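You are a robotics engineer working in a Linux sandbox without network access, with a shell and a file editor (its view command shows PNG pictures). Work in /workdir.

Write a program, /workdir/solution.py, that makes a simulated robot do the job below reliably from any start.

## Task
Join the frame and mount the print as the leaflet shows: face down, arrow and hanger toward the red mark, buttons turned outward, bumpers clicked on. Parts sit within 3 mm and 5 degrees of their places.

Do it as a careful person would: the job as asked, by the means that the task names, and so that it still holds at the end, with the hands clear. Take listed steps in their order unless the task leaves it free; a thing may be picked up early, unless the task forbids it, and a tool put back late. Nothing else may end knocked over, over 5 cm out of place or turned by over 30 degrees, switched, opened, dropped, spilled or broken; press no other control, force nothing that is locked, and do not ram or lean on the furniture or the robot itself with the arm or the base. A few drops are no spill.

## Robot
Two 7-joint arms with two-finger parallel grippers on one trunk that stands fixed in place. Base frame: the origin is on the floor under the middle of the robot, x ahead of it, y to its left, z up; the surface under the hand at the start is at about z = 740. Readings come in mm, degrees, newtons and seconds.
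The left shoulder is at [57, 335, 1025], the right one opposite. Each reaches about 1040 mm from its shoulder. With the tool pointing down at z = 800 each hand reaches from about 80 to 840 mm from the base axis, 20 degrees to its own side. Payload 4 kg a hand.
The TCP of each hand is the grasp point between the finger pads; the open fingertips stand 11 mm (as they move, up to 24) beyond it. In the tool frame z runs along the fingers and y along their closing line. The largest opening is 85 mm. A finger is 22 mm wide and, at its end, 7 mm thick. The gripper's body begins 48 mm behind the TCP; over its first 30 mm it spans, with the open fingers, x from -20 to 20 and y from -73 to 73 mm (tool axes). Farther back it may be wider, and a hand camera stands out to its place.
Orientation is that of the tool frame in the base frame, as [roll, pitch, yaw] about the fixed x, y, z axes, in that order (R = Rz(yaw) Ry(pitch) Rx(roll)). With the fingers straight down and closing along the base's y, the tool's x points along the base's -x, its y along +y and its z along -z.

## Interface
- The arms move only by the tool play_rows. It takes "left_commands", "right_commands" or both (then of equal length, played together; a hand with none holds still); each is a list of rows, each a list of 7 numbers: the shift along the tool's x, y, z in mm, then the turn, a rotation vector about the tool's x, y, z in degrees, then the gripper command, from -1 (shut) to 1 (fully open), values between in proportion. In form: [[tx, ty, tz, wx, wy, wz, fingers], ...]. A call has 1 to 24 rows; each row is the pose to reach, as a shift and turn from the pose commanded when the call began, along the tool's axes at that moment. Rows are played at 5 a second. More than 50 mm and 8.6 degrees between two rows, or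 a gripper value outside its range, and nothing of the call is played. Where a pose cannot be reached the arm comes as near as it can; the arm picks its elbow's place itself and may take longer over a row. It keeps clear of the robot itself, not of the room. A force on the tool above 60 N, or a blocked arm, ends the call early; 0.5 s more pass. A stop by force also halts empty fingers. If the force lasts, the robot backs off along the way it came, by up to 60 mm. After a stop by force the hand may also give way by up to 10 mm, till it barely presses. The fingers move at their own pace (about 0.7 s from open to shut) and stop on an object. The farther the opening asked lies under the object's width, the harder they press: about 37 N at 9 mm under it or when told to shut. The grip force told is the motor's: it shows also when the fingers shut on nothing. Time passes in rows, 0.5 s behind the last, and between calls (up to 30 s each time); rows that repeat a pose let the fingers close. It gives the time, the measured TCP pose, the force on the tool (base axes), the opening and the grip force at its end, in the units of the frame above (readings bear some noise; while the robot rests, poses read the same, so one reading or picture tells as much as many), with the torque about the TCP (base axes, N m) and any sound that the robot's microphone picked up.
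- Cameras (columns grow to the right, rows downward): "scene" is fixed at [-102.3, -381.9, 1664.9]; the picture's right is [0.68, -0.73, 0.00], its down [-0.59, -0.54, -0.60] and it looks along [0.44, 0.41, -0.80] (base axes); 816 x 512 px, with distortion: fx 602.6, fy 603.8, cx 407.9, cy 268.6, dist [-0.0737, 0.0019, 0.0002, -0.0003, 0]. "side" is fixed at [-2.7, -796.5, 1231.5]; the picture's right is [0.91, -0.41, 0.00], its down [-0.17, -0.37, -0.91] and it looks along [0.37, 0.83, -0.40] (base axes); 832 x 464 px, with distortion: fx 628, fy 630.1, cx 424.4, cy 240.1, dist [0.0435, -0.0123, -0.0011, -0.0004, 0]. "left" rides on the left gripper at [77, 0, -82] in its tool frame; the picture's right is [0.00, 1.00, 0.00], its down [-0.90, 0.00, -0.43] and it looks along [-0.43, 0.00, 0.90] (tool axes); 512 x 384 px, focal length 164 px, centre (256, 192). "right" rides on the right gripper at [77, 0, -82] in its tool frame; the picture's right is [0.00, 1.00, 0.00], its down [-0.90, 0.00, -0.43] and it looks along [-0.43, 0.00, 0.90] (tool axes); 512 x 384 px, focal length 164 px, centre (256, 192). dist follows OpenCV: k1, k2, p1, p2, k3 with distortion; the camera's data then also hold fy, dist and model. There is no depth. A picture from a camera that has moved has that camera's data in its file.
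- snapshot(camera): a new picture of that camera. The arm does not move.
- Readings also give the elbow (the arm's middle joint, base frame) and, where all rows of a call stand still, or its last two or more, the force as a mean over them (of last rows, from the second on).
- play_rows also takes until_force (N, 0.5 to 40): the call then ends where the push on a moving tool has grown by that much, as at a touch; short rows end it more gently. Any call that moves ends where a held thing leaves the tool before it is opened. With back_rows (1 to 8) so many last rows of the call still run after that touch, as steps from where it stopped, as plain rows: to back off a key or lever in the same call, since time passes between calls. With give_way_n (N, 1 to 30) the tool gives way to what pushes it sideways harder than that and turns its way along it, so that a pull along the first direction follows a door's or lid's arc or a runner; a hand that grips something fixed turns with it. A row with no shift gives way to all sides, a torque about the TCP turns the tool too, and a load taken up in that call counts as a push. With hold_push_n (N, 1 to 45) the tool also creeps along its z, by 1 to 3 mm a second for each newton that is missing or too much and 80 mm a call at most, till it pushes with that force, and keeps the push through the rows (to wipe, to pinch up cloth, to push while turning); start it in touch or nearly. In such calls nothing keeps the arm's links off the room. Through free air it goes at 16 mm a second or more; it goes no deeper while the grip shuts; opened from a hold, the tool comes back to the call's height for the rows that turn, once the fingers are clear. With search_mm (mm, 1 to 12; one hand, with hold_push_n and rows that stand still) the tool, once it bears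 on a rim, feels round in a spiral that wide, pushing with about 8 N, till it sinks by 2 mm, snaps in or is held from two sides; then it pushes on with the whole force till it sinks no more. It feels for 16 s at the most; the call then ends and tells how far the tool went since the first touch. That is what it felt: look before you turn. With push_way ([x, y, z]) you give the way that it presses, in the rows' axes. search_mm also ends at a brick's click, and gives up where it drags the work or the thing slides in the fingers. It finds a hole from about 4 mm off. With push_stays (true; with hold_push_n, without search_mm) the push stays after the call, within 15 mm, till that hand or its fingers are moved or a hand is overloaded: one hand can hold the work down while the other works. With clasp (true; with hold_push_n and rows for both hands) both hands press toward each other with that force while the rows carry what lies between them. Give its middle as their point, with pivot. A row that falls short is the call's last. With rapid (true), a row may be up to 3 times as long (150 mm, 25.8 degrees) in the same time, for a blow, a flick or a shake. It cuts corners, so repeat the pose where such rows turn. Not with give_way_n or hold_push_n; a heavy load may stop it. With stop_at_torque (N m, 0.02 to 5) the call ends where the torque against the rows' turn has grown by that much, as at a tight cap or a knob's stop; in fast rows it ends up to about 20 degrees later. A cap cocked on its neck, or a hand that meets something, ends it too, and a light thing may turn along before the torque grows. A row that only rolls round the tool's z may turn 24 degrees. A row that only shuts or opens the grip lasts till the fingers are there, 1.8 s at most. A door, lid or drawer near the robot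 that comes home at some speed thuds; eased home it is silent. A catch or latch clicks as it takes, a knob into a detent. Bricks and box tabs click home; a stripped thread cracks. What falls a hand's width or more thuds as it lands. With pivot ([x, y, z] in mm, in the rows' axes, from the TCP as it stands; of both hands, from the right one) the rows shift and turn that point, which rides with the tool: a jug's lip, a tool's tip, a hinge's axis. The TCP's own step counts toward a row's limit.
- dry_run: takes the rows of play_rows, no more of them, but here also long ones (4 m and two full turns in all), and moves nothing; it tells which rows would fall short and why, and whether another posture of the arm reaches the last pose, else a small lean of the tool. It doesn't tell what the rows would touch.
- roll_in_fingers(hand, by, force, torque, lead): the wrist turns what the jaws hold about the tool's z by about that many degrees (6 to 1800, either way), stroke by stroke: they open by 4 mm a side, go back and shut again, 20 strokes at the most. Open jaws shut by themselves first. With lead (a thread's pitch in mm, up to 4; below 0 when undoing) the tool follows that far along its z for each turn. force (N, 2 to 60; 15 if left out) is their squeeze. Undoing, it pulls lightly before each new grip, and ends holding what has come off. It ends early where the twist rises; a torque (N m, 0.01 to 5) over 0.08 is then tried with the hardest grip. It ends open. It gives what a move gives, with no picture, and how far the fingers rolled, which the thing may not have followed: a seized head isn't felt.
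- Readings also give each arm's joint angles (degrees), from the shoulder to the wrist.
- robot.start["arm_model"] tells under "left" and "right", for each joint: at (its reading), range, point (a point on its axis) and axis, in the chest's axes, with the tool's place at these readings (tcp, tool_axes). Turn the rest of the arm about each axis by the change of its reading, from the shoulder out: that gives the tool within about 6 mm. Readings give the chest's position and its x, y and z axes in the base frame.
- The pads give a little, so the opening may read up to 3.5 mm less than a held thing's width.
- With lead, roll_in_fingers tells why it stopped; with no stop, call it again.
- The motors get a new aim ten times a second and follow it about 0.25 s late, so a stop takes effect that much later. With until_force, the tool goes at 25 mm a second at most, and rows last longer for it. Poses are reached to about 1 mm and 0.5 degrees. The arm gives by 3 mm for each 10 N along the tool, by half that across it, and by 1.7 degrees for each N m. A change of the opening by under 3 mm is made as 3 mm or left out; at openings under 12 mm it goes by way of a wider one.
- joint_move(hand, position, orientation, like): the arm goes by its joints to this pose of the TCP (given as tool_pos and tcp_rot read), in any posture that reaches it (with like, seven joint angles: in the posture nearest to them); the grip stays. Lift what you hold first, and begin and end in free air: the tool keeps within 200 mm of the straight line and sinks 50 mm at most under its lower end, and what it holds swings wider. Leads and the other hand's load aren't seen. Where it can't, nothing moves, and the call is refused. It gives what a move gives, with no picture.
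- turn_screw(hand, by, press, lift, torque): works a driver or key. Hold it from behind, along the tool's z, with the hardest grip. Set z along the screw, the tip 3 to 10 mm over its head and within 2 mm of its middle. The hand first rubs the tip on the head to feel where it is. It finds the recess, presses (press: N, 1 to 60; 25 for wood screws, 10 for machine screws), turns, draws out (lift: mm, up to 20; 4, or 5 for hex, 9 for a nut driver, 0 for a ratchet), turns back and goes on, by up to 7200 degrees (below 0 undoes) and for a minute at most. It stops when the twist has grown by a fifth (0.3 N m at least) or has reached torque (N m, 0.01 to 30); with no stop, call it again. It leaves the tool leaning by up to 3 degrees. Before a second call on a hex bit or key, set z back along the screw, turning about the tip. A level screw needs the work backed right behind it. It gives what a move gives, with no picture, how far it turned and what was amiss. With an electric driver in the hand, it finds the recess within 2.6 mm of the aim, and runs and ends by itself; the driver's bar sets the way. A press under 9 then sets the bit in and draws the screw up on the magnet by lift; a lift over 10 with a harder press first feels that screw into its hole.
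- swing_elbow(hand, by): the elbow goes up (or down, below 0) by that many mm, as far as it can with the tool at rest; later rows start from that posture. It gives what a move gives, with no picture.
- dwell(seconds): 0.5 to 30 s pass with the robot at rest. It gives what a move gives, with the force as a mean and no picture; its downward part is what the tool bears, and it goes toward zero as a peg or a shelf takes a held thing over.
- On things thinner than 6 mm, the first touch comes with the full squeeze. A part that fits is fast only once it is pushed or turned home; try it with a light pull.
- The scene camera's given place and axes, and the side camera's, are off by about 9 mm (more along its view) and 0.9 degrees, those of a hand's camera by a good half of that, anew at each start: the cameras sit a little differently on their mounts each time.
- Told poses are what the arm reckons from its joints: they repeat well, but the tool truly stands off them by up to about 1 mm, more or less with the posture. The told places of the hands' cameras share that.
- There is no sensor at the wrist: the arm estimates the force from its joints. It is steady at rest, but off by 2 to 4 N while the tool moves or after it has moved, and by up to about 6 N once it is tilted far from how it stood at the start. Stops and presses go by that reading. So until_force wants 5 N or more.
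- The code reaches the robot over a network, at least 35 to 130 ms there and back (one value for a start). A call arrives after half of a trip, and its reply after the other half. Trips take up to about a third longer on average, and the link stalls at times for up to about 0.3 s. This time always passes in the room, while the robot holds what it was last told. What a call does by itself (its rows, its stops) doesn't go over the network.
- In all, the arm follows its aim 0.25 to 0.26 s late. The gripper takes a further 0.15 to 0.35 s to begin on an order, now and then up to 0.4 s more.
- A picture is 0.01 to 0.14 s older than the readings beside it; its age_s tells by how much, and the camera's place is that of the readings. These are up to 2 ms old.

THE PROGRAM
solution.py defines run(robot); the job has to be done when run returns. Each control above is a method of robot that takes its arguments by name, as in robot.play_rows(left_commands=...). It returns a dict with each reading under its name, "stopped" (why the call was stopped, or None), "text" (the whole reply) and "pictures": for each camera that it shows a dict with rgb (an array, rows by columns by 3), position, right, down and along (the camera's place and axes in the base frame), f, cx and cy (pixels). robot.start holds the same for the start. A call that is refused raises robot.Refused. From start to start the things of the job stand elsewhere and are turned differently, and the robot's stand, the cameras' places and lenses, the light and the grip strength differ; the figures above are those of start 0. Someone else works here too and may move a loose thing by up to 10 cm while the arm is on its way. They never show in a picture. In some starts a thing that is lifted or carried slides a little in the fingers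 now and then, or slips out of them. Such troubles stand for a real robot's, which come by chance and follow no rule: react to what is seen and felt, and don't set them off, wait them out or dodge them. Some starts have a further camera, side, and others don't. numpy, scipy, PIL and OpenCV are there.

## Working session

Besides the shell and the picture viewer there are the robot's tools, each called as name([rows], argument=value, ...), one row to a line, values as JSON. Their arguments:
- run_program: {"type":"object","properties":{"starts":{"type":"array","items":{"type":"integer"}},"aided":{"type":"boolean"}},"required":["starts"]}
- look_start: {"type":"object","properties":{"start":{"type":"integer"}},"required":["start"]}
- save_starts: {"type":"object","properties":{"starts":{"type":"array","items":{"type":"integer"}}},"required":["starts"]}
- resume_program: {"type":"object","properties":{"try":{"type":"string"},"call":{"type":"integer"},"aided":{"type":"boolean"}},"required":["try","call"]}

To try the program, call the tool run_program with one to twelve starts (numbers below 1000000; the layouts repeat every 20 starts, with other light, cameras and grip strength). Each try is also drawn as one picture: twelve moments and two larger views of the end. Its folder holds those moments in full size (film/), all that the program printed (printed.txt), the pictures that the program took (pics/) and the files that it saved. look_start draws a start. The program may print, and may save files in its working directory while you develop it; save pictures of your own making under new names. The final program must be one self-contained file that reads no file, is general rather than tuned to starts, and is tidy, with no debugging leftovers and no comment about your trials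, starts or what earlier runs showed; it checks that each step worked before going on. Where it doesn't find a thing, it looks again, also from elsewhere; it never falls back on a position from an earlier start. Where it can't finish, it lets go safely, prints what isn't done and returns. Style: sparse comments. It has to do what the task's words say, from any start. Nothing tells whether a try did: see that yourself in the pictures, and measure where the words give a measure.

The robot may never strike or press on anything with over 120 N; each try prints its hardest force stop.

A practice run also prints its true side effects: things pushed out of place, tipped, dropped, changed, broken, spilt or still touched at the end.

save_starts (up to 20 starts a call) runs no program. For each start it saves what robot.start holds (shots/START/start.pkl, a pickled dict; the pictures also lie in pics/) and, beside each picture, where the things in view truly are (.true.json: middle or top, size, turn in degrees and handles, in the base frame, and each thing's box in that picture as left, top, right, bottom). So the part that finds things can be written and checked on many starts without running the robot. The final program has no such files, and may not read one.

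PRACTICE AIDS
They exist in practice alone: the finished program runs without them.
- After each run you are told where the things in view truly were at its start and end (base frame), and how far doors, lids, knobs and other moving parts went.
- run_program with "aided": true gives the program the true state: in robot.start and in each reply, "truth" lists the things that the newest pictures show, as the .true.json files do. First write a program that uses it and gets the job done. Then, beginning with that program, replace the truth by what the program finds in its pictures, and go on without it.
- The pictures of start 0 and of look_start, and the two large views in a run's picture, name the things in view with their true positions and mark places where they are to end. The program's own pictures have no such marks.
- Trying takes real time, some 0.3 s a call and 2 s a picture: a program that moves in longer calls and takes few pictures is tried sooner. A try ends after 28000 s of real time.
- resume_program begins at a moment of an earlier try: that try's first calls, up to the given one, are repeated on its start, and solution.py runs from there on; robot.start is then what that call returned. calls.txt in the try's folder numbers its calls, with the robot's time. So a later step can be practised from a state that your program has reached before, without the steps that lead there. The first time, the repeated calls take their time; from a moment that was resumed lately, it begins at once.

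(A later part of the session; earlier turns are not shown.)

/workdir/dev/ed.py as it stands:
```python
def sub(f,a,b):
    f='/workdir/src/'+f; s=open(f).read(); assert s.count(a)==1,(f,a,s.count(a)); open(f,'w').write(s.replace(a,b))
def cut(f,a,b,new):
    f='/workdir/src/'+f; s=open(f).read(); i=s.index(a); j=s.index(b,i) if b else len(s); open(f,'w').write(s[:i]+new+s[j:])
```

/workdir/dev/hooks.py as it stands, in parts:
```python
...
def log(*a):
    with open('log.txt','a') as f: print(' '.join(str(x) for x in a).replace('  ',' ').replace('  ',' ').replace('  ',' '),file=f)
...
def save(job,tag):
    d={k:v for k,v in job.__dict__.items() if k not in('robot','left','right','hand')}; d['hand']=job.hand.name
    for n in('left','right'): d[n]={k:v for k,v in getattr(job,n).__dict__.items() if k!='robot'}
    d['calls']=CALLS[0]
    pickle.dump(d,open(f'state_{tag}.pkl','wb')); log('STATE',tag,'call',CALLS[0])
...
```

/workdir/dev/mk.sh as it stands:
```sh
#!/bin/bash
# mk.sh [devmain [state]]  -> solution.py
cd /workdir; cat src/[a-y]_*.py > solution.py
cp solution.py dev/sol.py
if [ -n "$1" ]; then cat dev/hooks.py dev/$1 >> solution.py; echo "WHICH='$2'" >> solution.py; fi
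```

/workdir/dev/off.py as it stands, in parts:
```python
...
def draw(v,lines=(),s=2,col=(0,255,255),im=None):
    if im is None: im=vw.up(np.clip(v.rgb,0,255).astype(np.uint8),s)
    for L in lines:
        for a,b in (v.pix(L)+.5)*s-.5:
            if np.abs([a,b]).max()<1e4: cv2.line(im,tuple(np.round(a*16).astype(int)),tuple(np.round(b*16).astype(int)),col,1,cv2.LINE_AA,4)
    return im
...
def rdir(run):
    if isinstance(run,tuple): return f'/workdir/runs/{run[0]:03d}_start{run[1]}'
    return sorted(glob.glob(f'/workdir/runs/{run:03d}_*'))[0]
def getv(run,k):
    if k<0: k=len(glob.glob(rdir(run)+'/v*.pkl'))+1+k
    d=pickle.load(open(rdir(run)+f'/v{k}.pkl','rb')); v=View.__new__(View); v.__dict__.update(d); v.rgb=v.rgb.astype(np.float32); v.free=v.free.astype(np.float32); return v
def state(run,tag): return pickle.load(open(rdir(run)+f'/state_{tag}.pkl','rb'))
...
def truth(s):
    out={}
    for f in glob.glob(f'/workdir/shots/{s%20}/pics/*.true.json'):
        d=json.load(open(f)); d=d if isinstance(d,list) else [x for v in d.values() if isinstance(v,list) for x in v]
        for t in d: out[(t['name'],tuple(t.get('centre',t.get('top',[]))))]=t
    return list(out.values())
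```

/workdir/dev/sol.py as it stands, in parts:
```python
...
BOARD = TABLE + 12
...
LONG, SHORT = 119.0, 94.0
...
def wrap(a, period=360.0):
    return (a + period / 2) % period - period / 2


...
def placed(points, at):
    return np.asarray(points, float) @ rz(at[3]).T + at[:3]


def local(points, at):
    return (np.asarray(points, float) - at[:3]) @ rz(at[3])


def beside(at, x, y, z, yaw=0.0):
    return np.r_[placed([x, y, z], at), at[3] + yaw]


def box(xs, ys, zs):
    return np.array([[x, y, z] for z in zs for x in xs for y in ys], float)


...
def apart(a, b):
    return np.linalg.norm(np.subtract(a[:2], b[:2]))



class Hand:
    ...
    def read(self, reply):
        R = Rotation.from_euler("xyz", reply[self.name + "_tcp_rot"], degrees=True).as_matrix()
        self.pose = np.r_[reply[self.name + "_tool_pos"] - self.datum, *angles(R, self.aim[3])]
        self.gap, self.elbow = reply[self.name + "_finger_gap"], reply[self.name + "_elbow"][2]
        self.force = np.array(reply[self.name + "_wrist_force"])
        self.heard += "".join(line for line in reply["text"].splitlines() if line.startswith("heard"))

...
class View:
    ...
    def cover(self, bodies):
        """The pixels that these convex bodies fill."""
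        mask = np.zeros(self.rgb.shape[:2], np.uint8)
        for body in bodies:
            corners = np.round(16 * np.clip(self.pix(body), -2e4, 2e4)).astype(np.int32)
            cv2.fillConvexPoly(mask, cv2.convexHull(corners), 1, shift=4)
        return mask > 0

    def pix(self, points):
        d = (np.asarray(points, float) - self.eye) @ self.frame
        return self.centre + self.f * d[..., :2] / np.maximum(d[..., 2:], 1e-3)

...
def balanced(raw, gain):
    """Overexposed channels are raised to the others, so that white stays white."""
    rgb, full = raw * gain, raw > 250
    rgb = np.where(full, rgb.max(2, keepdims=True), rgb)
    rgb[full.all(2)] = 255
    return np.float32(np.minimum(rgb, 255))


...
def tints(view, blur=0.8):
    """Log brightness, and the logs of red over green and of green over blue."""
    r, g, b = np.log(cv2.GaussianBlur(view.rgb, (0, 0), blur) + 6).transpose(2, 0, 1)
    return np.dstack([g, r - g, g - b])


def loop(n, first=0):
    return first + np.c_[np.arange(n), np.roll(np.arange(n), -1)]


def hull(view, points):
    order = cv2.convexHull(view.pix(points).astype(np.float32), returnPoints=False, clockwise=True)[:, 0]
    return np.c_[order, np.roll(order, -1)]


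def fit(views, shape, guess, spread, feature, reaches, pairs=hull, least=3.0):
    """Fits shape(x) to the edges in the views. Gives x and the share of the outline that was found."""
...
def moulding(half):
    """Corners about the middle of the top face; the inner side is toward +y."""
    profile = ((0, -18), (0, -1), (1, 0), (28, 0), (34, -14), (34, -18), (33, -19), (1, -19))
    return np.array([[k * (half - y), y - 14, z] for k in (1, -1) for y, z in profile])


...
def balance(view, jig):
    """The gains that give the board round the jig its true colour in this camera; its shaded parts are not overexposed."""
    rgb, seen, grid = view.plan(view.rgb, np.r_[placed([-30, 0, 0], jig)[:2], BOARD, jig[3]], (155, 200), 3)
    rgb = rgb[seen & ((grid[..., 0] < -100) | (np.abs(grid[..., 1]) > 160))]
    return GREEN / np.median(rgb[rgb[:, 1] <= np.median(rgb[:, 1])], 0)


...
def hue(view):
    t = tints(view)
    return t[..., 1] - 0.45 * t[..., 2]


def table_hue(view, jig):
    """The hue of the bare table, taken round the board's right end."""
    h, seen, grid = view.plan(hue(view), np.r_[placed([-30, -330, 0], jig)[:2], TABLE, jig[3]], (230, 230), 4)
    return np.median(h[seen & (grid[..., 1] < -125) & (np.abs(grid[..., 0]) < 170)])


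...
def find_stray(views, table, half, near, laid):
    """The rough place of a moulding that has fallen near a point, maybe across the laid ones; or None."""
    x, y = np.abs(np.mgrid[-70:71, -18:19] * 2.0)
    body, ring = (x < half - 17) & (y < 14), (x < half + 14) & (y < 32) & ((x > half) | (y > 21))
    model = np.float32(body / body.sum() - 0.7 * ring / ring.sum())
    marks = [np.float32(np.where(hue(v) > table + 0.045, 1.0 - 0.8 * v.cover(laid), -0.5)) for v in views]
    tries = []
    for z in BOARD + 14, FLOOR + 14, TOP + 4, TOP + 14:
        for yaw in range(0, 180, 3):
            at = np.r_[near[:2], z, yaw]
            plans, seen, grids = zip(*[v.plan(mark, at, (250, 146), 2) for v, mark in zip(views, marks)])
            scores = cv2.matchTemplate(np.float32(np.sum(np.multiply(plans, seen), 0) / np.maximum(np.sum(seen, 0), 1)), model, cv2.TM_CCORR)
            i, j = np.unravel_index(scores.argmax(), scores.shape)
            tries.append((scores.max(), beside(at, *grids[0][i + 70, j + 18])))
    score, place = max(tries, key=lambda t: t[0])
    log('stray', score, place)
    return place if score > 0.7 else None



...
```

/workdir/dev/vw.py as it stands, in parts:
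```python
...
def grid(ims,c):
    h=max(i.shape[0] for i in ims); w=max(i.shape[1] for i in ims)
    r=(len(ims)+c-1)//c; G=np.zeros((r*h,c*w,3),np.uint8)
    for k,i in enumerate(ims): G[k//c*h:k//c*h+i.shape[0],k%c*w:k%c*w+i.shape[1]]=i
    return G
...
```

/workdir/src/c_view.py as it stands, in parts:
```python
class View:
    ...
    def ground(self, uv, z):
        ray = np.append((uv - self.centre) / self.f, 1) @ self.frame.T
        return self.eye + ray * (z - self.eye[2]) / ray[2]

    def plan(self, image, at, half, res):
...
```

```bash
cd /workdir/dev; ls ../runs/040_start28/pics | wc -l; ls ../runs/040_start28/pics | sed -n 9,14p; cp sol.py old.py; python3 - <<'E'
from ed import *
sub('c_view.py','''    """Overexposed channels are raised to the others, so that white stays white."""
    rgb, full = raw * gain, raw > 250
    rgb = np.where(full, rgb.max(2, keepdims=True), rgb)
    rgb[full.all(2)] = 255
    return np.float32(np.minimum(rgb, 255))
''','''    """Overexposed channels are made up from the others, so that white stays white and wood stays warm."""
    rgb, full = raw * gain, raw > 250
    rgb = np.where(full, rgb.max(2, keepdims=True), rgb)
    red, green, blue = rgb.transpose(2, 0, 1)
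    red[:] = np.maximum(red, full[..., 0] * green * np.sqrt(green / (blue + 1)))
    rgb[full.all(2)] = 255
    return np.float32(np.minimum(rgb, 255))
''')
cut('d_shapes.py','def table_hue','    x, y = np.abs(np.mgrid','''def wood(view, jig):
    """The pixels that have the mouldings' colour; beside the board they have to be redder than the table."""
    t = tints(view)
    board = view.cover([placed(box((-198, 138), (-436, 436), [BOARD - jig[2]]), jig)])
    return np.float32(np.where(board, t[..., 1] + t[..., 2] > 0.35, hue(view) > 0.09))


def long_sides(mask, at, res):
    """For each long straight side of the mask's patches: the place just inside its middle."""
    for contour in cv2.findContours(mask, cv2.RETR_EXTERNAL, cv2.CHAIN_APPROX_NONE)[0]:
        corners = (cv2.approxPolyDP(contour, 4 / res, True)[:, 0, ::-1] - (np.array(mask.shape) - 1) / 2) * res
        for a, b in corners[loop(len(corners))]:
            if 80 < apart(a, b) < 290:
                yield beside(np.r_[at[:2] + (a + b) / 2, BOARD + 19, np.degrees(np.arctan2(*(b - a)[::-1]))], 0, 17, 0)


def find_mouldings(view, jig):
    """The mouldings that lie loose in the view: (half length, place)."""
    at, mask = np.r_[view.pose[:2], BOARD + 14, 0], wood(view, jig)
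    plan, seen, _ = view.plan(mask, at, (330, 330), 1.5)
    fits = []
    for guess in long_sides(cv2.morphologyEx(np.uint8(seen & (plan > 0.5)), cv2.MORPH_OPEN, np.ones((5, 5))), at, 1.5):
        x, y, _ = local(guess[:3], jig)
        if not -215 < x < 155 or (abs(x) < 108 and abs(y) < 133):
            continue
        for half in LONG, SHORT:
            for flip in 0, 180:
                def shape(x):
                    return placed(moulding(half), x)
                place, share = fit([view], shape, guess + [0, 0, 0, flip], [14, 8, 0, 5], ruddy, (12, 6, 3, 2), least=1.5)
                at = place - [0, 0, 5, 0]
                (body, seen, _), (lane, _, _), (there, _, _) = (view.plan(image, at, (160, 40), 1.5) for image in (
                    np.float32(view.cover([shape(place)])), np.float32(view.cover([placed(moulding(165), place)])), mask))
                overlap = np.sum(seen * body * there) / max(np.sum(seen * np.maximum(body, lane * there)), 0.7 * body.sum(), 1)
                fits.append((overlap + 0.3 * share, half, place))
    out = []
    for score, half, place in sorted(fits, key=lambda t: -t[0]):
        if score > 0.95 and all((np.abs(local(place[:3], p)[:2]) > (h, 22)).any() for h, p, _ in out):
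            out.append((half, place, score))
    return out


def find_stray(views, jig, half, near, laid):
    """The rough place of a moulding that has fallen near a point, maybe across the laid ones; or None."""
''')
sub('d_shapes.py','np.where(hue(v) > table + 0.045, 1.0','np.where(wood(v, jig), 1.0')
E
./mk.sh none.py
cat > md.py <<'E'
from off import *
import re,os
from PIL import Image
def views(run):
    d=rdir(run); L=open(d+'/log.txt').read().split('\n'); st=state(run,9); out=[]; on=False
    G={n:st[n].get('gain') for n in('left','right')}
    bal=G['left'] is None
    if bal: G={'right':balance(getv(run,2),st['jig']),'left':balance(getv(run,7),st['jig'])}
    for l in L:
        if l.startswith('STATE 9'): on=True
        if l.startswith('STATE 8'): break
        if on and l.startswith('VIEW'):
            k,n=int(l.split()[1]),l.split()[2]; v=getv(run,k)
            if local(v.pose[:3],st['jig'])[1]>-100: continue
            r=v.rgb if bal else np.minimum(np.round((v.rgb+0.5)/G[n]),255)
            if not bal:
                p=glob.glob(d+f'/pics/*_{n}.png')
            v.rgb=balanced(r,G[n]); out.append((k,v))
    return st['jig'],out
def true(s): return {tuple(t['centre']):(LONG if t['name'][0]=='l' else SHORT,np.r_[t['centre'],t['yaw']]) for t in truth(s) if 'moulding' in t['name']}.values()
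RUNS=[(40,s) for s in (22,24,25,26,28,29,31,35,37,43,77,80)]+[(33,s) for s in (21,23,30,32)]
if __name__=='__main__':
  import sys
  for run in RUNS[int(sys.argv[1])::2]:
    jig,V=views(run); T=true(run[1])
    for k,v in V:
        t0=time.time(); F=find_mouldings(v,jig); s=''
        for h,p,sc in F:
            H,P=min(T,key=lambda t:apart(t[1],p)); e=local(p[:3],P); 
            ok=H==h and abs(e[0])<2.5 and abs(abs(e[1])-3)<1.5 and abs(wrap(p[3]-P[3]))<1.5
            s+=f' {"L" if h==LONG else "s"}{sc:.2f}'+('' if ok else f'({"L" if H==LONG else "s"} {e[0]:.0f},{e[1]:.0f},{wrap(p[3]-P[3]):.0f})')
        print(run[1],k,round(v.pose[2]),'%.0fs'%(time.time()-t0),s,flush=True)
E
export OMP_NUM_THREADS=1; python3 md.py 0 > o0.txt & python3 md.py 1 > o1.txt; wait; paste -d'|' <(cut -c1-75 o0.txt | awk '{printf "%-76s\n",$0}') o1.txt
```

```text
64
007_right.json
007_right.png
011_right.json
011_right.png
020_right.json
020_right.png
22 18 959 1s  L1.27 s1.24 s1.23 L1.23                                       |24 18 959 1s  L1.23 s1.23 s1.23 L1.23
22 19 834 2s  s1.26 L1.25 s1.09(L 38,-4,-0) s1.01(s -16,-2,-0)              |24 19 834 1s  s1.25(L 24,-1,-0) L1.24 s1.23
22 21 959 1s  s1.26(L 24,-4,-1) s1.24 s1.23                                 |24 21 960 1s  L1.23 s1.22 s1.22
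22 22 899 1s  L1.27 s1.26 s1.22 s0.99(L 37,-74,165)                         |24 22 834 1s  L1.23 s1.23 s0.97(s -18,-2,-180)
22 23 835 0s  L1.26 s1.24                                                   |24 24 959 1s  s1.23 s1.22
22 25 958 1s  s1.24 s1.23                                                   |24 25 834 1s  s1.25 s1.03(s 18,-3,-0)
22 26 835 1s  s1.25 s1.21                                                   |24 27 960 1s  s1.24
22 28 959 0s  s1.24                                                         |24 28 835 0s  s1.24 L1.00(s 60,91,10)
22 29 834 0s  s1.25                                                         |24 31 959 1s  s1.24
25 18 959 1s  L1.23 s1.23 s1.07 L1.06                                       |24 32 835 1s  s1.24(s 0,-5,-0) L1.00(s 62,91,10)
25 19 835 1s  L1.24 s1.04(s 5,1,-1)                                         |24 34 929 0s 
25 20 834 1s  L1.24 s1.04(s 5,0,-1)                                         |24 35 929 0s 
25 21 834 1s  L1.24 s1.04(s 5,0,-1)                                         |24 36 960 1s  s1.24(s 0,-5,-0)
25 22 834 1s  L1.25 s1.03(s 4,0,-1)                                         |24 37 834 1s  s1.23(s 1,-6,-1) L0.97(s 62,91,10)
25 24 960 1s  s1.22 L1.10 s1.08                                             |26 18 959 1s  L1.23 L1.23 s1.20 s1.07
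25 25 834 0s  L1.24                                                         |26 19 835 1s  L1.25 s1.24 s1.19(L -24,-2,-0)
25 27 959 1s  s1.23(s 1,-1,-1) s1.07                                        |26 21 960 1s  s1.21 L1.21 s1.06
25 28 835 0s  s1.25 s0.97(L -79,-15,30)                                     |26 22 836 1s  L1.25
25 30 959 0s  s1.07                                                         |26 24 959 1s  s1.20 s1.05
25 31 834 0s  s1.24                                                         |26 25 835 0s  s1.24
28 18 960 1s  s1.24 L1.20 L1.18 s1.16                                       |26 27 958 1s  s1.07
28 19 835 1s  s1.27(s -1,-5,-0) s1.26 L1.24 s1.18(L 26,-1,-0)               |26 28 898 1s 
28 20 834 1s  L1.21(L 27,11,-0) s1.11(L -24,-1,0)                           |26 29 939 0s  s1.20(s -0,-3,2)
28 21 899 2s  s1.24 L1.22(L 27,11,-0) L1.20 s1.15                           |26 30 938 0s  s1.21
28 22 834 1s  L1.23 s1.18(s 28,-1,-0) s1.17(L 2,10,-1)                      |26 31 959 0s  s1.24
28 23 939 1s  L1.24 L1.19(L 27,10,-0) s1.16 s1.16                           |29 18 960 1s  s1.24(L -26,-2,0) s1.23 s1.21 L1.20
28 24 834 1s  L1.22 s1.15(s 29,-2,-0) s1.13(L 3,11,0)                       |29 19 835 2s  s1.25 s1.08(s 3,-1,-2) L1.04(L 17,-3,-0) s0.96(L -47,20,-27)
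28 25 939 1s  s1.21 s1.20 L1.17(L 28,12,-0) L1.15(L 1,-1,0)                 |29 21 959 1s  s1.25 s1.22(L -26,-2,0) s1.20
28 26 834 1s  L1.24 s1.17(s 30,-2,-0) s1.15(L 2,10,-1)                      |29 22 900 1s  s1.25 s1.23 L1.14(L -9,-2,-0) s1.02(L -58,50,-5)
28 27 959 1s  s1.22 L1.18(L 27,10,-0) L1.17                                 |29 23 835 1s  s1.21 L1.21
28 28 834 1s  L1.23 s1.15(L 3,10,-1) s1.15(s 31,-1,-0)                      |29 25 959 1s  s1.24 s1.20
31 18 960 1s  s1.23 L1.23 L1.22 s1.11                                       |29 26 835 1s  s1.22 s1.21
31 19 835 1s  L1.26 L1.24 s1.01(s -19,-2,0)                                 |29 28 960 1s  s1.21
31 21 959 1s  s1.23 L1.21 s1.09                                             |29 29 900 1s  s1.26 s0.96(L -48,49,-5)
31 22 834 0s  L1.25(s 17,39,-0) s1.22(s -7,-7,0)                            |29 30 939 0s  s1.18(s -1,-5,1)
31 23 899 1s  s1.24 s1.12 L1.05(L 21,-37,-2) s0.98(L 5,56,-0)               |29 31 939 0s  s1.23
31 24 834 1s  s1.26(s -1,-6,0) L1.22(s 16,40,-0) s1.20 L1.05(L -36,57,-0)   |29 32 959 0s 
31 25 834 1s  L1.24(s 16,40,-0) s1.22(s -12,-6,1) s1.21 L1.03(L -43,57,-0)  |35 18 959 1s  L1.23 s1.21 s1.07 L1.07(L 16,2,-177)
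31 26 834 1s  L1.24(s 16,40,-0) s1.22 s1.21(s -9,-6,0) s1.02(L -37,57,-0)   |35 19 835 1s  s1.27 L1.25 L1.05(L 90,17,-166)
31 27 834 1s  s1.25(s -1,-6,0) L1.23(s 16,40,-0) s1.21 L1.02(L -43,57,-0)   |35 20 834 1s  L1.24 s1.23 s1.18
31 28 939 0s  L1.24(s 16,40,-1) s1.16(s -1,-5,0) s1.15(s -3,-5,1)           |35 22 959 1s  s1.22 L1.09(L 18,2,-177)
31 29 939 0s  s1.25 s1.22 L1.13(L 17,-39,-1)                                |35 23 900 1s  s1.23 s1.09(s -3,-2,2) L0.97(L -27,0,-177)
31 30 959 0s  s1.25 L1.24(L 18,-40,-0)                                      |35 24 836 1s  s1.25 L1.16(L -3,-4,1) L1.09(s 23,-0,0)
31 31 834 1s  s1.25(s -1,-6,0) L1.24(s 16,40,-0) s1.22 s1.04(L -34,57,-0)   |35 26 960 1s  s1.21
31 32 834 1s  s1.24(s -1,-6,0) L1.23(s 16,40,-0) s1.21 s1.02(L -37,57,-0)   |35 27 834 0s  s1.25
31 33 834 1s  s1.25(s -1,-6,0) L1.24(s 16,40,-0) s1.21 s1.03(L -36,57,-0)   |35 29 960 0s 
31 34 834 1s  s1.25(s -1,-6,0) L1.23(s 16,40,-0) s1.23 s1.03(L -35,57,-0)   |35 30 900 1s  s1.10(s -3,-2,2) s1.01(L 53,9,-167)
37 18 959 1s  L1.26 s1.21 L1.18(L -3,-4,1) s1.14                            |35 31 940 0s  s1.21
37 19 834 1s  L1.23                                                         |35 32 940 0s  s1.22
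37 21 958 1s  s1.20 s1.16 s1.12(L 25,-1,-1)                                 |35 33 959 0s 
37 22 898 1s  s1.22 L1.08 s1.01(s -11,-3,0)                                 |43 18 960 1s  s1.27(L 23,-3,-0) s1.23(s 3,-4,-0) s1.23 L1.22
37 23 939 1s  L1.15(L 4,-4,0) s1.15                                         |43 19 835 1s  s1.25 L1.24 s1.22(L 24,-4,-0) s1.00(s -18,-2,0)
37 24 939 1s  s1.15 s0.97(L 35,1,179)                                       |43 20 834 1s  L1.25(L -16,23,1) s1.05(s -13,-4,-0) s1.02(L 48,-4,0) s0.97(s -21,-2,0)
37 25 959 0s  s1.16 s1.08(L 24,-2,0)                                        |43 21 834 1s  L1.25(L -16,23,1) s1.21 s1.21(L 24,-3,-0) s1.10(s 11,-4,0)
77 18 959 1s  L1.27(L 1,-5,0) s1.23 L1.21 s1.04                             |43 23 958 1s  s1.26(L 23,-4,-0) s1.23 s1.22
77 19 834 1s  L1.21 L1.08(L 1,-5,1) s1.07 s0.96(s 23,-2,0)                  |43 24 899 1s  L1.26 s1.25 s1.21
77 21 959 1s  L1.26(L 1,-5,0) s1.24 s1.00                                   |43 25 834 0s  s1.24 L1.24
77 22 899 1s  s1.23 L1.22(L 1,-5,0) s1.06                                   |43 27 959 1s  s1.22 s1.22
77 23 939 1s  s1.24 L1.23(L 1,-5,0) s1.00(s 6,-3,0)                         |43 28 835 0s  s1.24 s1.19
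77 24 834 1s  L1.22 s1.10                                                   |43 30 958 0s  s1.22
77 26 959 1s  s1.21 s1.08                                                   |43 31 834 0s  s1.24
77 27 834 1s  s1.25 L1.16(s 1,-3,1)                                         |80 18 959 1s  L1.25 s1.22(s -0,-1,0) L1.22(L -0,-1,0) s1.08
77 29 959 1s  s1.05                                                         |80 19 834 1s  s1.23 L1.21 L1.18 s1.16(s 4,-2,0)
77 30 834 0s  s1.21(s 1,-5,1)                                               |80 21 959 1s  L1.25 s1.22(s -0,-1,0) s1.08
21 19 822 0s  s1.27(L 25,-5,-0) s1.25(s 1,-1,-0)                            |80 22 835 1s  L1.25 s1.23 s1.00(s -19,-1,0)
21 22 823 1s  s1.26(s 2,-1,0) L1.11(L 1,-1,0)                               |80 24 959 1s  s1.22(s -0,-1,0) s1.11
30 19 822 1s  L1.09                                                         |80 25 834 1s  s1.25 s1.23
30 20 822 0s                                                                |80 27 959 0s  s1.11
|80 28 835 0s  s1.24(s 1,-5,0)
|23 19 822 0s 
|23 20 822 0s  s1.17
|23 21 822 1s  s1.23 s1.17(L 24,-6,0)
|32 19 822 0s  s1.00(L -70,-2,-1)
|32 20 822 1s  L1.26(L -33,-1,-1) s0.95(L -47,-3,-0)
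```

```bash
cd /workdir/dev; cat > m4.py <<'E'
from md import *
import sys
ims=[]
for s,k in eval(sys.argv[1]):
    jig,V=views((40,s)); v=dict(V)[k]
    im=raw(v).copy(); m=(wood(v,jig)>0)&(v.free>0); im2=im.copy(); im2[m]=(255,0,255); im2[v.free==0]//=2
    for h,p,sc in find_mouldings(v,jig):
        P=placed(moulding(h),p); draw(v,[P[hull(v,P)]],1,(0,255,255),im2); cv2.putText(im2,'%.2f'%sc,tuple(v.pix(p[:3]).astype(int)),0,.5,(255,255,0))
    ims+=[im,im2]
vw.save('a',vw.grid(ims,4))
E
python3 m4.py "(25,18),(26,28),(35,29),(24,28),(31,24),(22,19),(37,21),(35,18)"
```

```text
(no output)
```

View /workdir/view/a.png

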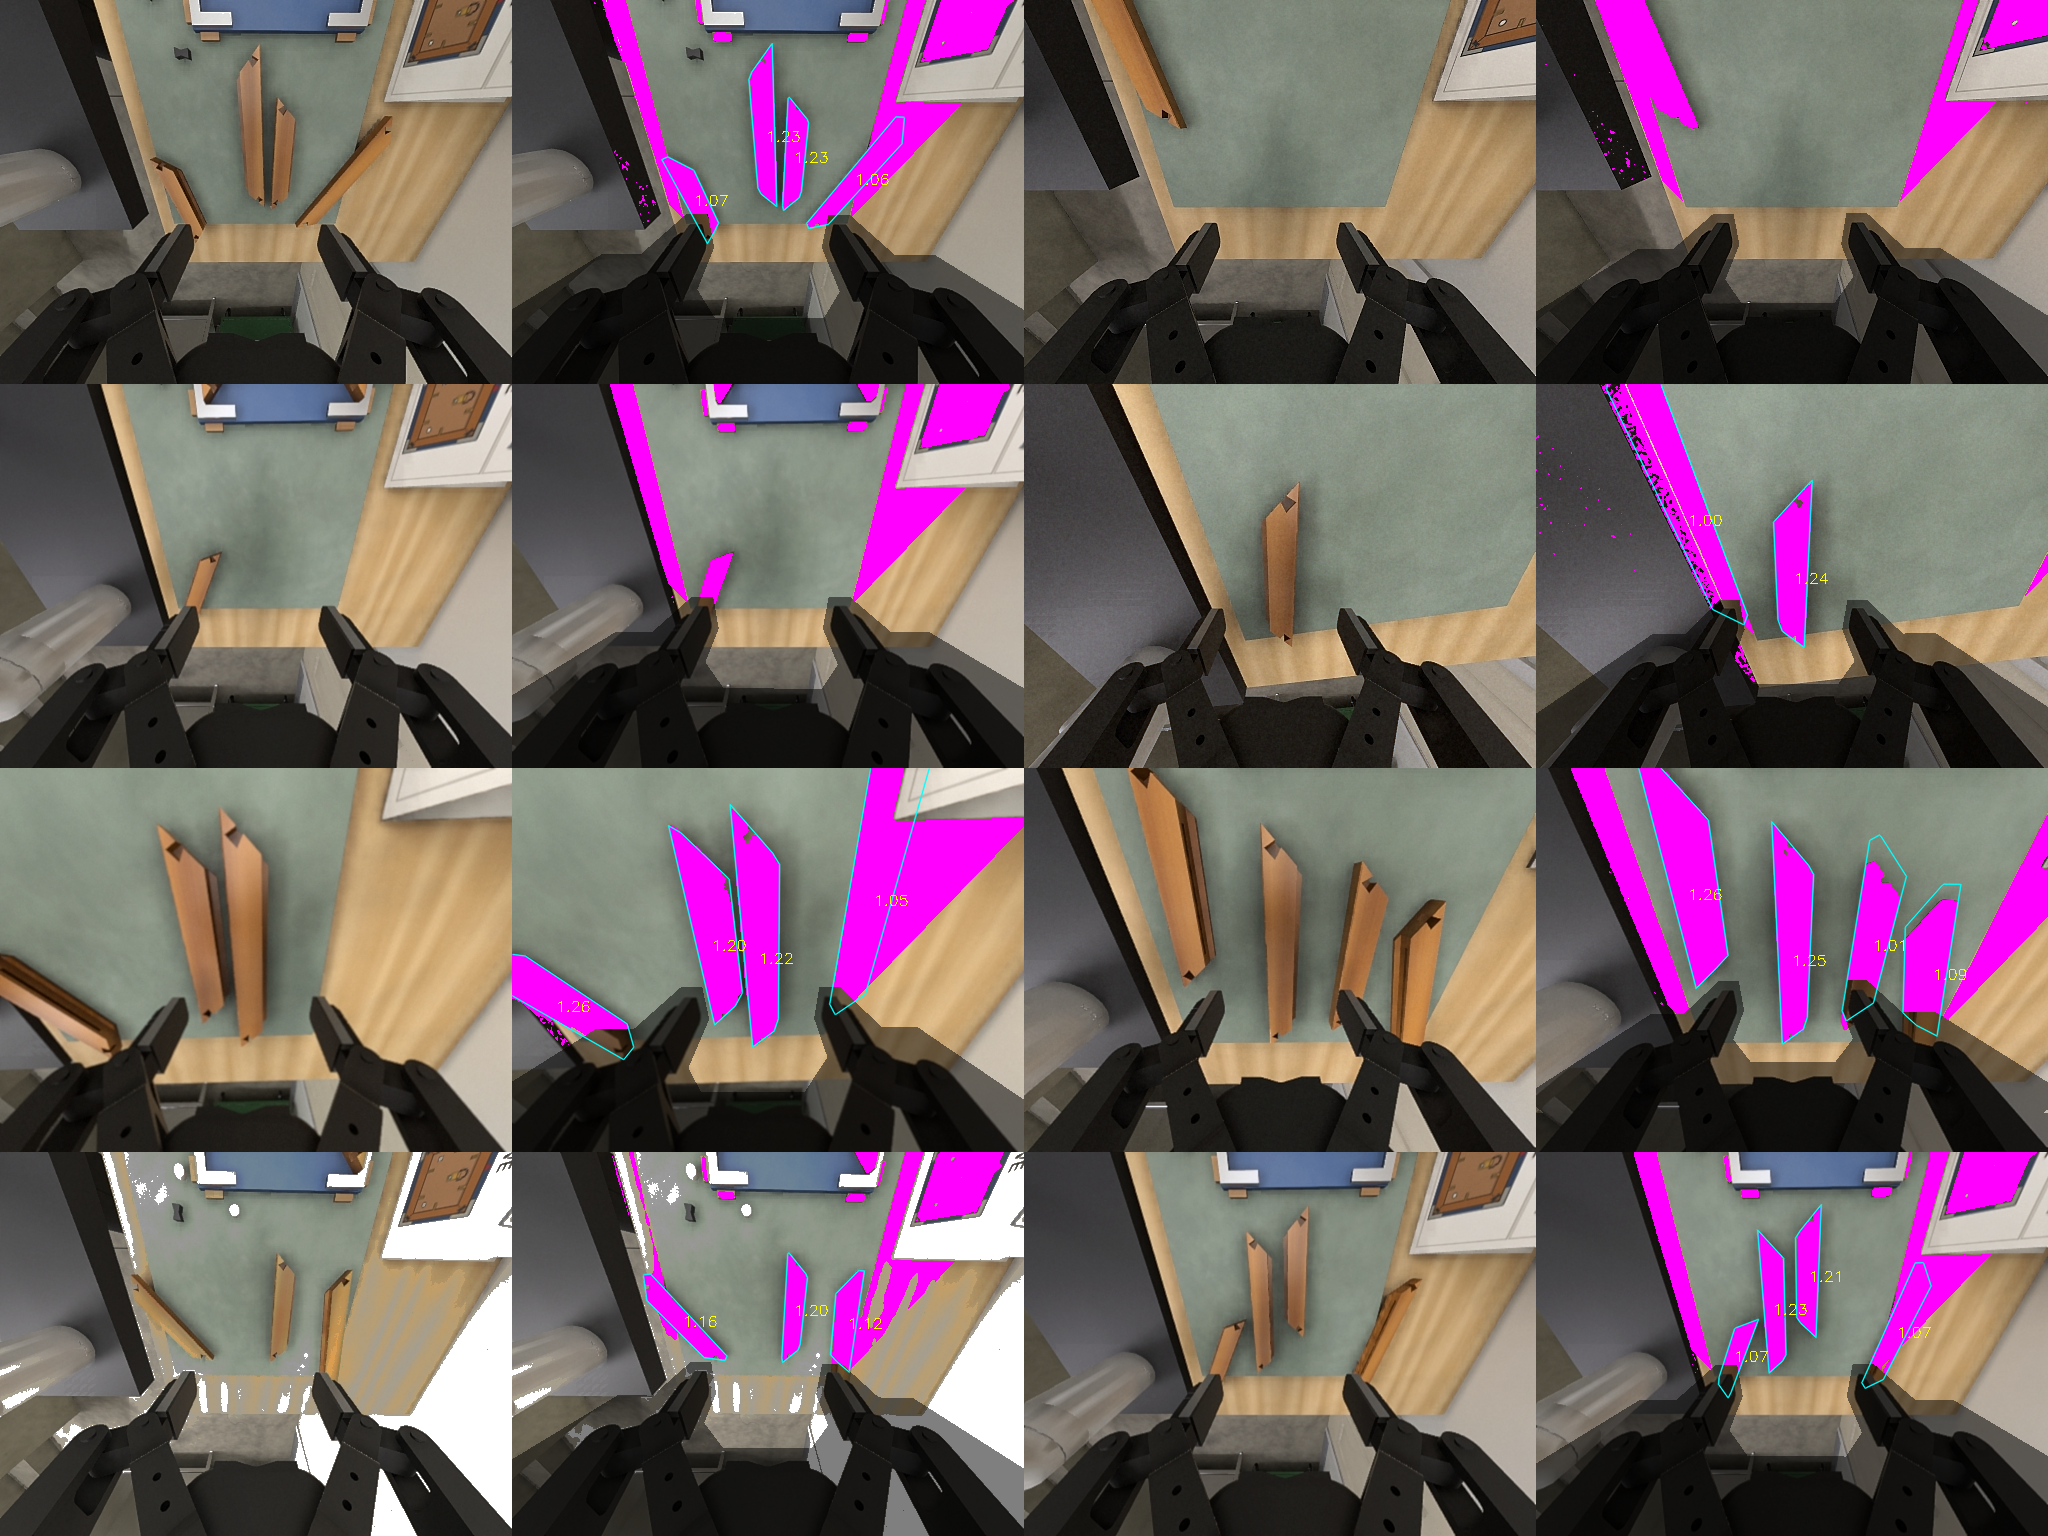

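```bash
cd /workdir/dev; python3 - <<'E'
from ed import *
sub('c_view.py','''        ray = np.append((uv - self.centre) / self.f, 1) @ self.frame.T
        return self.eye + ray * (z - self.eye[2]) / ray[2]
''','''        ray = (uv - self.centre) / self.f @ self.frame[:, :2].T + self.frame[:, 2]
        return self.eye + ray * (z - self.eye[2]) / np.minimum(ray[..., 2:], -1e-3)
''')
cut('d_shapes.py','def wood(','def find_stray','''def wood(view, jig):
    """The pixels that have the mouldings' colour; beside the board they have to be redder than the table."""
    t, under = tints(view), local(view.ground(np.dstack(np.indices(view.free.shape)[::-1]), BOARD), jig)
    board = (np.abs(under[..., 0] + 30) < 167) & (np.abs(under[..., 1]) < 435)
    return np.float32(np.where(board, t[..., 1] + t[..., 2] > 0.35, hue(view) > 0.09))


def long_sides(mask, at, res):
    """For each long straight side of the mask's patches: the place just inside its middle."""
    for contour in cv2.findContours(mask, cv2.RETR_EXTERNAL, cv2.CHAIN_APPROX_NONE)[0]:
        corners = (cv2.approxPolyDP(contour, 4 / res, True)[:, 0, ::-1] - (np.array(mask.shape) - 1) / 2) * res
        for a, b in corners[loop(len(corners))]:
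            if 80 < apart(a, b) < 290:
                yield beside(np.r_[at[:2] + (a + b) / 2, BOARD + 19, np.degrees(np.arctan2(*(b - a)[::-1]))], 0, 17, 0)


def fit_moulding(view, mask, half, guess):
    """Gives a score, from the outline found and from how the wood fills the shape and ends with it, and the place."""
    place, share = fit([view], lambda x: placed(moulding(half), x), guess, [14, 8, 0, 5], ruddy, (12, 6, 3, 2), least=1.5)
    images = [np.float32(view.cover([placed(moulding(h), place)])) for h in (half, half + 40)] + [mask]
    plan, seen, _ = view.plan(np.dstack(images), place - [0, 0, 5, 0], (160, 40), 1.5)
    body, lane, there = plan[seen].T
    return body @ there / max(np.maximum(body, lane * there).sum(), 30 * half / 1.5) + 0.3 * share, place


def find_mouldings(view, jig, half):
    """The places of the loose mouldings that may be of this size."""
    at, mask = np.r_[view.pose[:2], BOARD + 14, 0], wood(view, jig)
    plan, seen, _ = view.plan(mask, at, (330, 330), 1.5)
    fits = []
    for guess in long_sides(cv2.morphologyEx(np.uint8(seen & (plan > 0.5)), cv2.MORPH_OPEN, np.ones((5, 5))), at, 1.5):
        x, y, _ = local(guess[:3], jig)
        if -215 < x < 155 and (abs(x) > 108 or abs(y) > 133):
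            fits += [(*fit_moulding(view, mask, size, guess + [0, 0, 0, flip]), size) for size in (LONG, SHORT) for flip in (0, 180)]
    out = []
    for score, place, size in sorted(fits, key=lambda t: -t[0] - 0.07 * (t[2] == half)):
        if score > 1 and all((np.abs(local(place[:3], p)[:2]) > (s, 22)).any() for p, s, _ in out):
            out.append((place, size, score))
    return [(size, place, score) for place, size, score in out if size == half]


''')
s=open('md.py').read()
s=s.replace('''            r=v.rgb if bal else np.minimum(np.round((v.rgb+0.5)/G[n]),255)
            if not bal:
                p=glob.glob(d+f'/pics/*_{n}.png')
''','''            P=[p for p in sorted(glob.glob(d+'/pics/*.png')) if '/000_' not in p]
            r=v.rgb if bal else np.float32(Image.open(P[k-1]).convert('RGB'))
            assert np.median(abs(balanced(r,np.ones(3) if bal else G[n])-v.rgb))<2
''').replace("F=find_mouldings(v,jig)","F=find_mouldings(v,jig,LONG)+find_mouldings(v,jig,SHORT)").replace("abs(abs(e[1])-3)<1.5","abs(abs(e[1])-3)<2.5")
open('md.py','w').write(s)
s=open('m4.py').read().replace("find_mouldings(v,jig)","find_mouldings(v,jig,LONG)+find_mouldings(v,jig,SHORT)"); open('m4.py','w').write(s)
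E
./mk.sh none.py; export OMP_NUM_THREADS=1; python3 md.py 0 > o0.txt & python3 md.py 1 > o1.txt; wait; cat o0.txt o1.txt | sed 's/ [0-9]s / /'
```

```text
22 18 959  L1.27 L1.23 s1.26(L 23,-4,-1) s1.24 s1.23
22 19 834  L1.25 s1.26 s1.09(L 38,-4,-0) s1.01(s -16,-2,-0)
22 21 959  s1.26(L 24,-4,-1) s1.24 s1.23
22 22 899  L1.27 s1.26 s1.22
22 23 835  L1.26 s1.24
22 25 958  s1.24 s1.23
22 26 835  s1.25 s1.21
22 28 959  s1.24
22 29 834  s1.25
25 18 959  L1.23 s1.23 s1.23
25 19 835  L1.24 s1.04(s 5,1,-1)
25 20 834  L1.24 s1.05(s 5,0,-1)
25 21 834  L1.24 s1.03(s 5,0,-1)
25 22 834  L1.25 s1.04(s 5,0,-1)
25 24 960  L1.10 s1.22 s1.22
25 25 834  L1.24
25 27 959  s1.23 s1.22
25 28 835  s1.25
25 30 959  s1.22
25 31 834  s1.24
28 18 960  L1.20 L1.19 s1.24 s1.18
28 19 835  L1.26(s -25,-3,-0) L1.25 L1.24 s1.28 s1.26
28 20 834  L1.21(L 27,11,-0) L1.04(L -12,-1,-0) s1.11(L -24,-1,0)
28 21 899  L1.22(L 27,11,-0) L1.20 s1.24 s1.19
28 22 834  L1.23 L1.12(s 31,-1,-0) s1.18(L 2,10,-1) s1.12(s 28,-1,-0)
28 23 939  L1.25 L1.19(L 27,10,-0) L1.14(s -25,-1,-1) s1.17 s1.14(s -5,-2,-0)
28 24 834  L1.22 L1.09(s 33,-2,-0) s1.15(L 3,11,-0) s1.09(s 29,-2,-0)
28 25 939  L1.17(L 28,12,-0) L1.16 s1.22 s1.19
28 26 834  L1.24 L1.11(s 34,-2,-0) s1.16(L 2,10,-1) s1.12(s 30,-2,-0)
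28 27 959  L1.18(L 27,10,-0) L1.15 s1.22
28 28 834  L1.23 L1.08(s 33,-1,-0) s1.15(L 2,11,-0) s1.09(s 31,-1,-0)
31 18 960  L1.23 L1.23 s1.23 s1.20
31 19 835  L1.26 L1.24 s1.01(s -19,-2,0)
31 21 959  L1.22 s1.23 s1.19
31 22 834  L1.25(s 17,39,-0) s1.26(s -7,-7,0)
31 23 899  L1.05(L 21,-37,-2) s1.24 s1.21
31 24 834  L1.24(s -7,-6,0) L1.22(s 16,40,-0) s1.26(s -1,-6,0) s1.20
31 25 834  L1.24(s 16,40,-0) L1.24(s -13,-6,0) s1.22(s -12,-6,1) s1.21
31 26 834  L1.24(s 16,40,-0) L1.23(s -14,-6,0) s1.22 s1.21(s -9,-6,0)
31 27 834  L1.23(s 16,40,-0) L1.22(s -8,-6,0) s1.25(s -1,-6,0) s1.21
31 28 939  L1.24(s 16,40,-1) L1.17(s 21,-5,2) s1.17(s -3,-5,1) s1.16
31 29 939  L1.12(L 17,-39,-1) s1.25 s1.23
31 30 959  L1.24(L 18,-40,-0) s1.25
31 31 834  L1.24(s 16,40,-0) L1.23(s -3,-6,0) s1.26(s -1,-6,0) s1.22
31 32 834  L1.23(s 16,40,-0) L1.22(s -4,-6,0) s1.24(s -1,-6,0) s1.21
31 33 834  L1.24(s 16,40,-0) L1.22(s -14,-6,0) s1.25(s -1,-6,0) s1.21
31 34 834  L1.23(s 16,40,-0) L1.23(s -4,-6,0) s1.25(s -1,-6,0) s1.23
37 18 959  L1.19(L -3,-4,1) L1.14 s1.22 s1.10(L 26,-3,0)
37 19 834  L1.23 s1.01(s 15,-3,-0)
37 21 958  L1.04 s1.19 s1.04(L 25,-1,-1)
37 22 898  s1.22
37 23 939  L1.15(L 4,-4,0) s1.16
37 24 939  s1.15
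37 25 959  s1.16 s1.09(L 24,-2,0)
77 18 959  L1.22 L1.19 s1.22 s1.11
77 19 834  L1.22 L1.06 s1.08
77 21 959  L1.19 s1.24 s1.11
77 22 899  L1.15 s1.23
77 23 939  L1.23 s1.24
77 24 834  L1.23 s1.10
77 26 959  s1.22 s1.09
77 27 834  L1.05(s -9,-4,1) s1.25 s1.04(s -6,-4,0)
77 29 959  s1.08
77 30 834  s1.22
21 19 822  s1.27(L 25,-5,-0) s1.25
21 22 823  L1.20 s1.26
30 19 822  L1.12
30 20 822 
24 18 959  L1.23 L1.23 L1.21(s -25,-2,0) s1.23 s1.23
24 19 834  L1.24 s1.25(L 24,-1,-0) s1.23
24 21 960  L1.24 s1.23 s1.22
24 22 834  L1.23 s1.23 s1.05(s -18,-3,0)
24 24 959  L1.21(s -25,-3,-0) s1.23 s1.22
24 25 834  s1.25
24 27 960  L1.21(s -25,-2,-0) s1.23
24 28 835  s1.24
24 31 959  L1.22(s -25,-3,-0) s1.23
24 32 835  s1.24
24 34 929 
24 35 929 
24 36 960  L1.21(s -25,-5,-0) s1.24
24 37 834  s1.23(s 0,-6,-1)
26 18 959  L1.23 L1.23 s1.20 s1.19
26 19 835  L1.25 L1.16(L -8,-2,-0) s1.24 s1.19(L -25,-2,-0)
26 21 960  L1.21 s1.21 s1.20
26 22 836  L1.25
26 24 959  s1.21 s1.19
26 25 835  s1.24
26 27 958  s1.20
26 28 898  s1.23
26 29 939  s1.19
26 30 938  s1.21
26 31 959  s1.24
29 18 960  L1.23 L1.20 s1.24 s1.23(L -26,-2,0) s1.22
29 19 835  L1.22 s1.26 s1.07(s 4,-1,-2)
29 21 959  L1.22 s1.25 s1.23(L -26,-2,0) s1.20
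29 22 900  L1.25 s1.25 s1.23
29 23 835  L1.21 s1.21
29 25 959  s1.25 s1.21
29 26 835  s1.23 s1.21
29 28 960  s1.20
29 29 900  s1.26
29 30 939  s1.18
29 31 939  s1.23
29 32 959 
35 18 959  L1.24 L1.04(L -2,-1,3) s1.21 s1.05 s1.03(L 23,1,3)
35 19 835  L1.25 s1.27
35 20 834  L1.24 s1.25 s1.23
35 22 959  L1.06(L -1,-1,3) s1.22 s1.07(L 23,1,3)
35 23 900  L1.00(L -29,0,-177) s1.23 s1.08(s -3,-2,2)
35 24 836  L1.16(L -3,-4,1) L1.09(s 23,-0,0) s1.25 s1.08(s 26,-0,1)
35 26 960  s1.21
35 27 834  s1.25
35 29 960 
35 30 900  s1.10(s -3,-2,2)
35 31 940  L1.21(s -26,-2,1) s1.21
35 32 940  s1.22
35 33 959 
43 18 960  L1.22 s1.23(s 3,-4,-0) s1.23(L 23,-3,-0) s1.23
43 19 835  L1.24 s1.27 s1.25(L 24,-4,-0)
43 20 834  L1.25(L -16,23,1) s1.15(s -5,-4,-0)
43 21 834  L1.25(L -16,23,1) s1.21 s1.20(L 24,-3,-0) s1.11(s 11,-4,0)
43 23 958  s1.23(L 23,-4,-0) s1.23 s1.22
43 24 899  L1.25 L1.17(s -23,-3,0) s1.25 s1.21
43 25 834  L1.24 s1.26
43 27 959  s1.23 s1.22
43 28 835  s1.24 s1.19
43 30 958  s1.22
43 31 834  s1.25
80 18 959  L1.25 L1.22 s1.22 s1.07
80 19 834  L1.22 L1.17 s1.24 s1.13(s 6,-2,0)
80 21 959  L1.25 s1.22 s1.01(s -4,-2,2)
80 22 835  L1.25 s1.00(s -19,-1,0)
80 24 959  s1.22 s1.11
80 25 834  s1.25 s1.23
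80 27 959  s1.11
80 28 835  s1.23
23 19 822 
23 20 822  s1.22
23 21 822  s1.27(L 24,-6,0) s1.23
32 19 822 
32 20 822  L1.24(L -33,-1,-1) s1.23(L -22,-1,-0)
```

```bash
cd /workdir/dev; python3 m4.py "(25,18),(35,22),(37,21),(37,22),(37,24),(77,29),(80,21),(37,23)"
```

```text
(no output)
```

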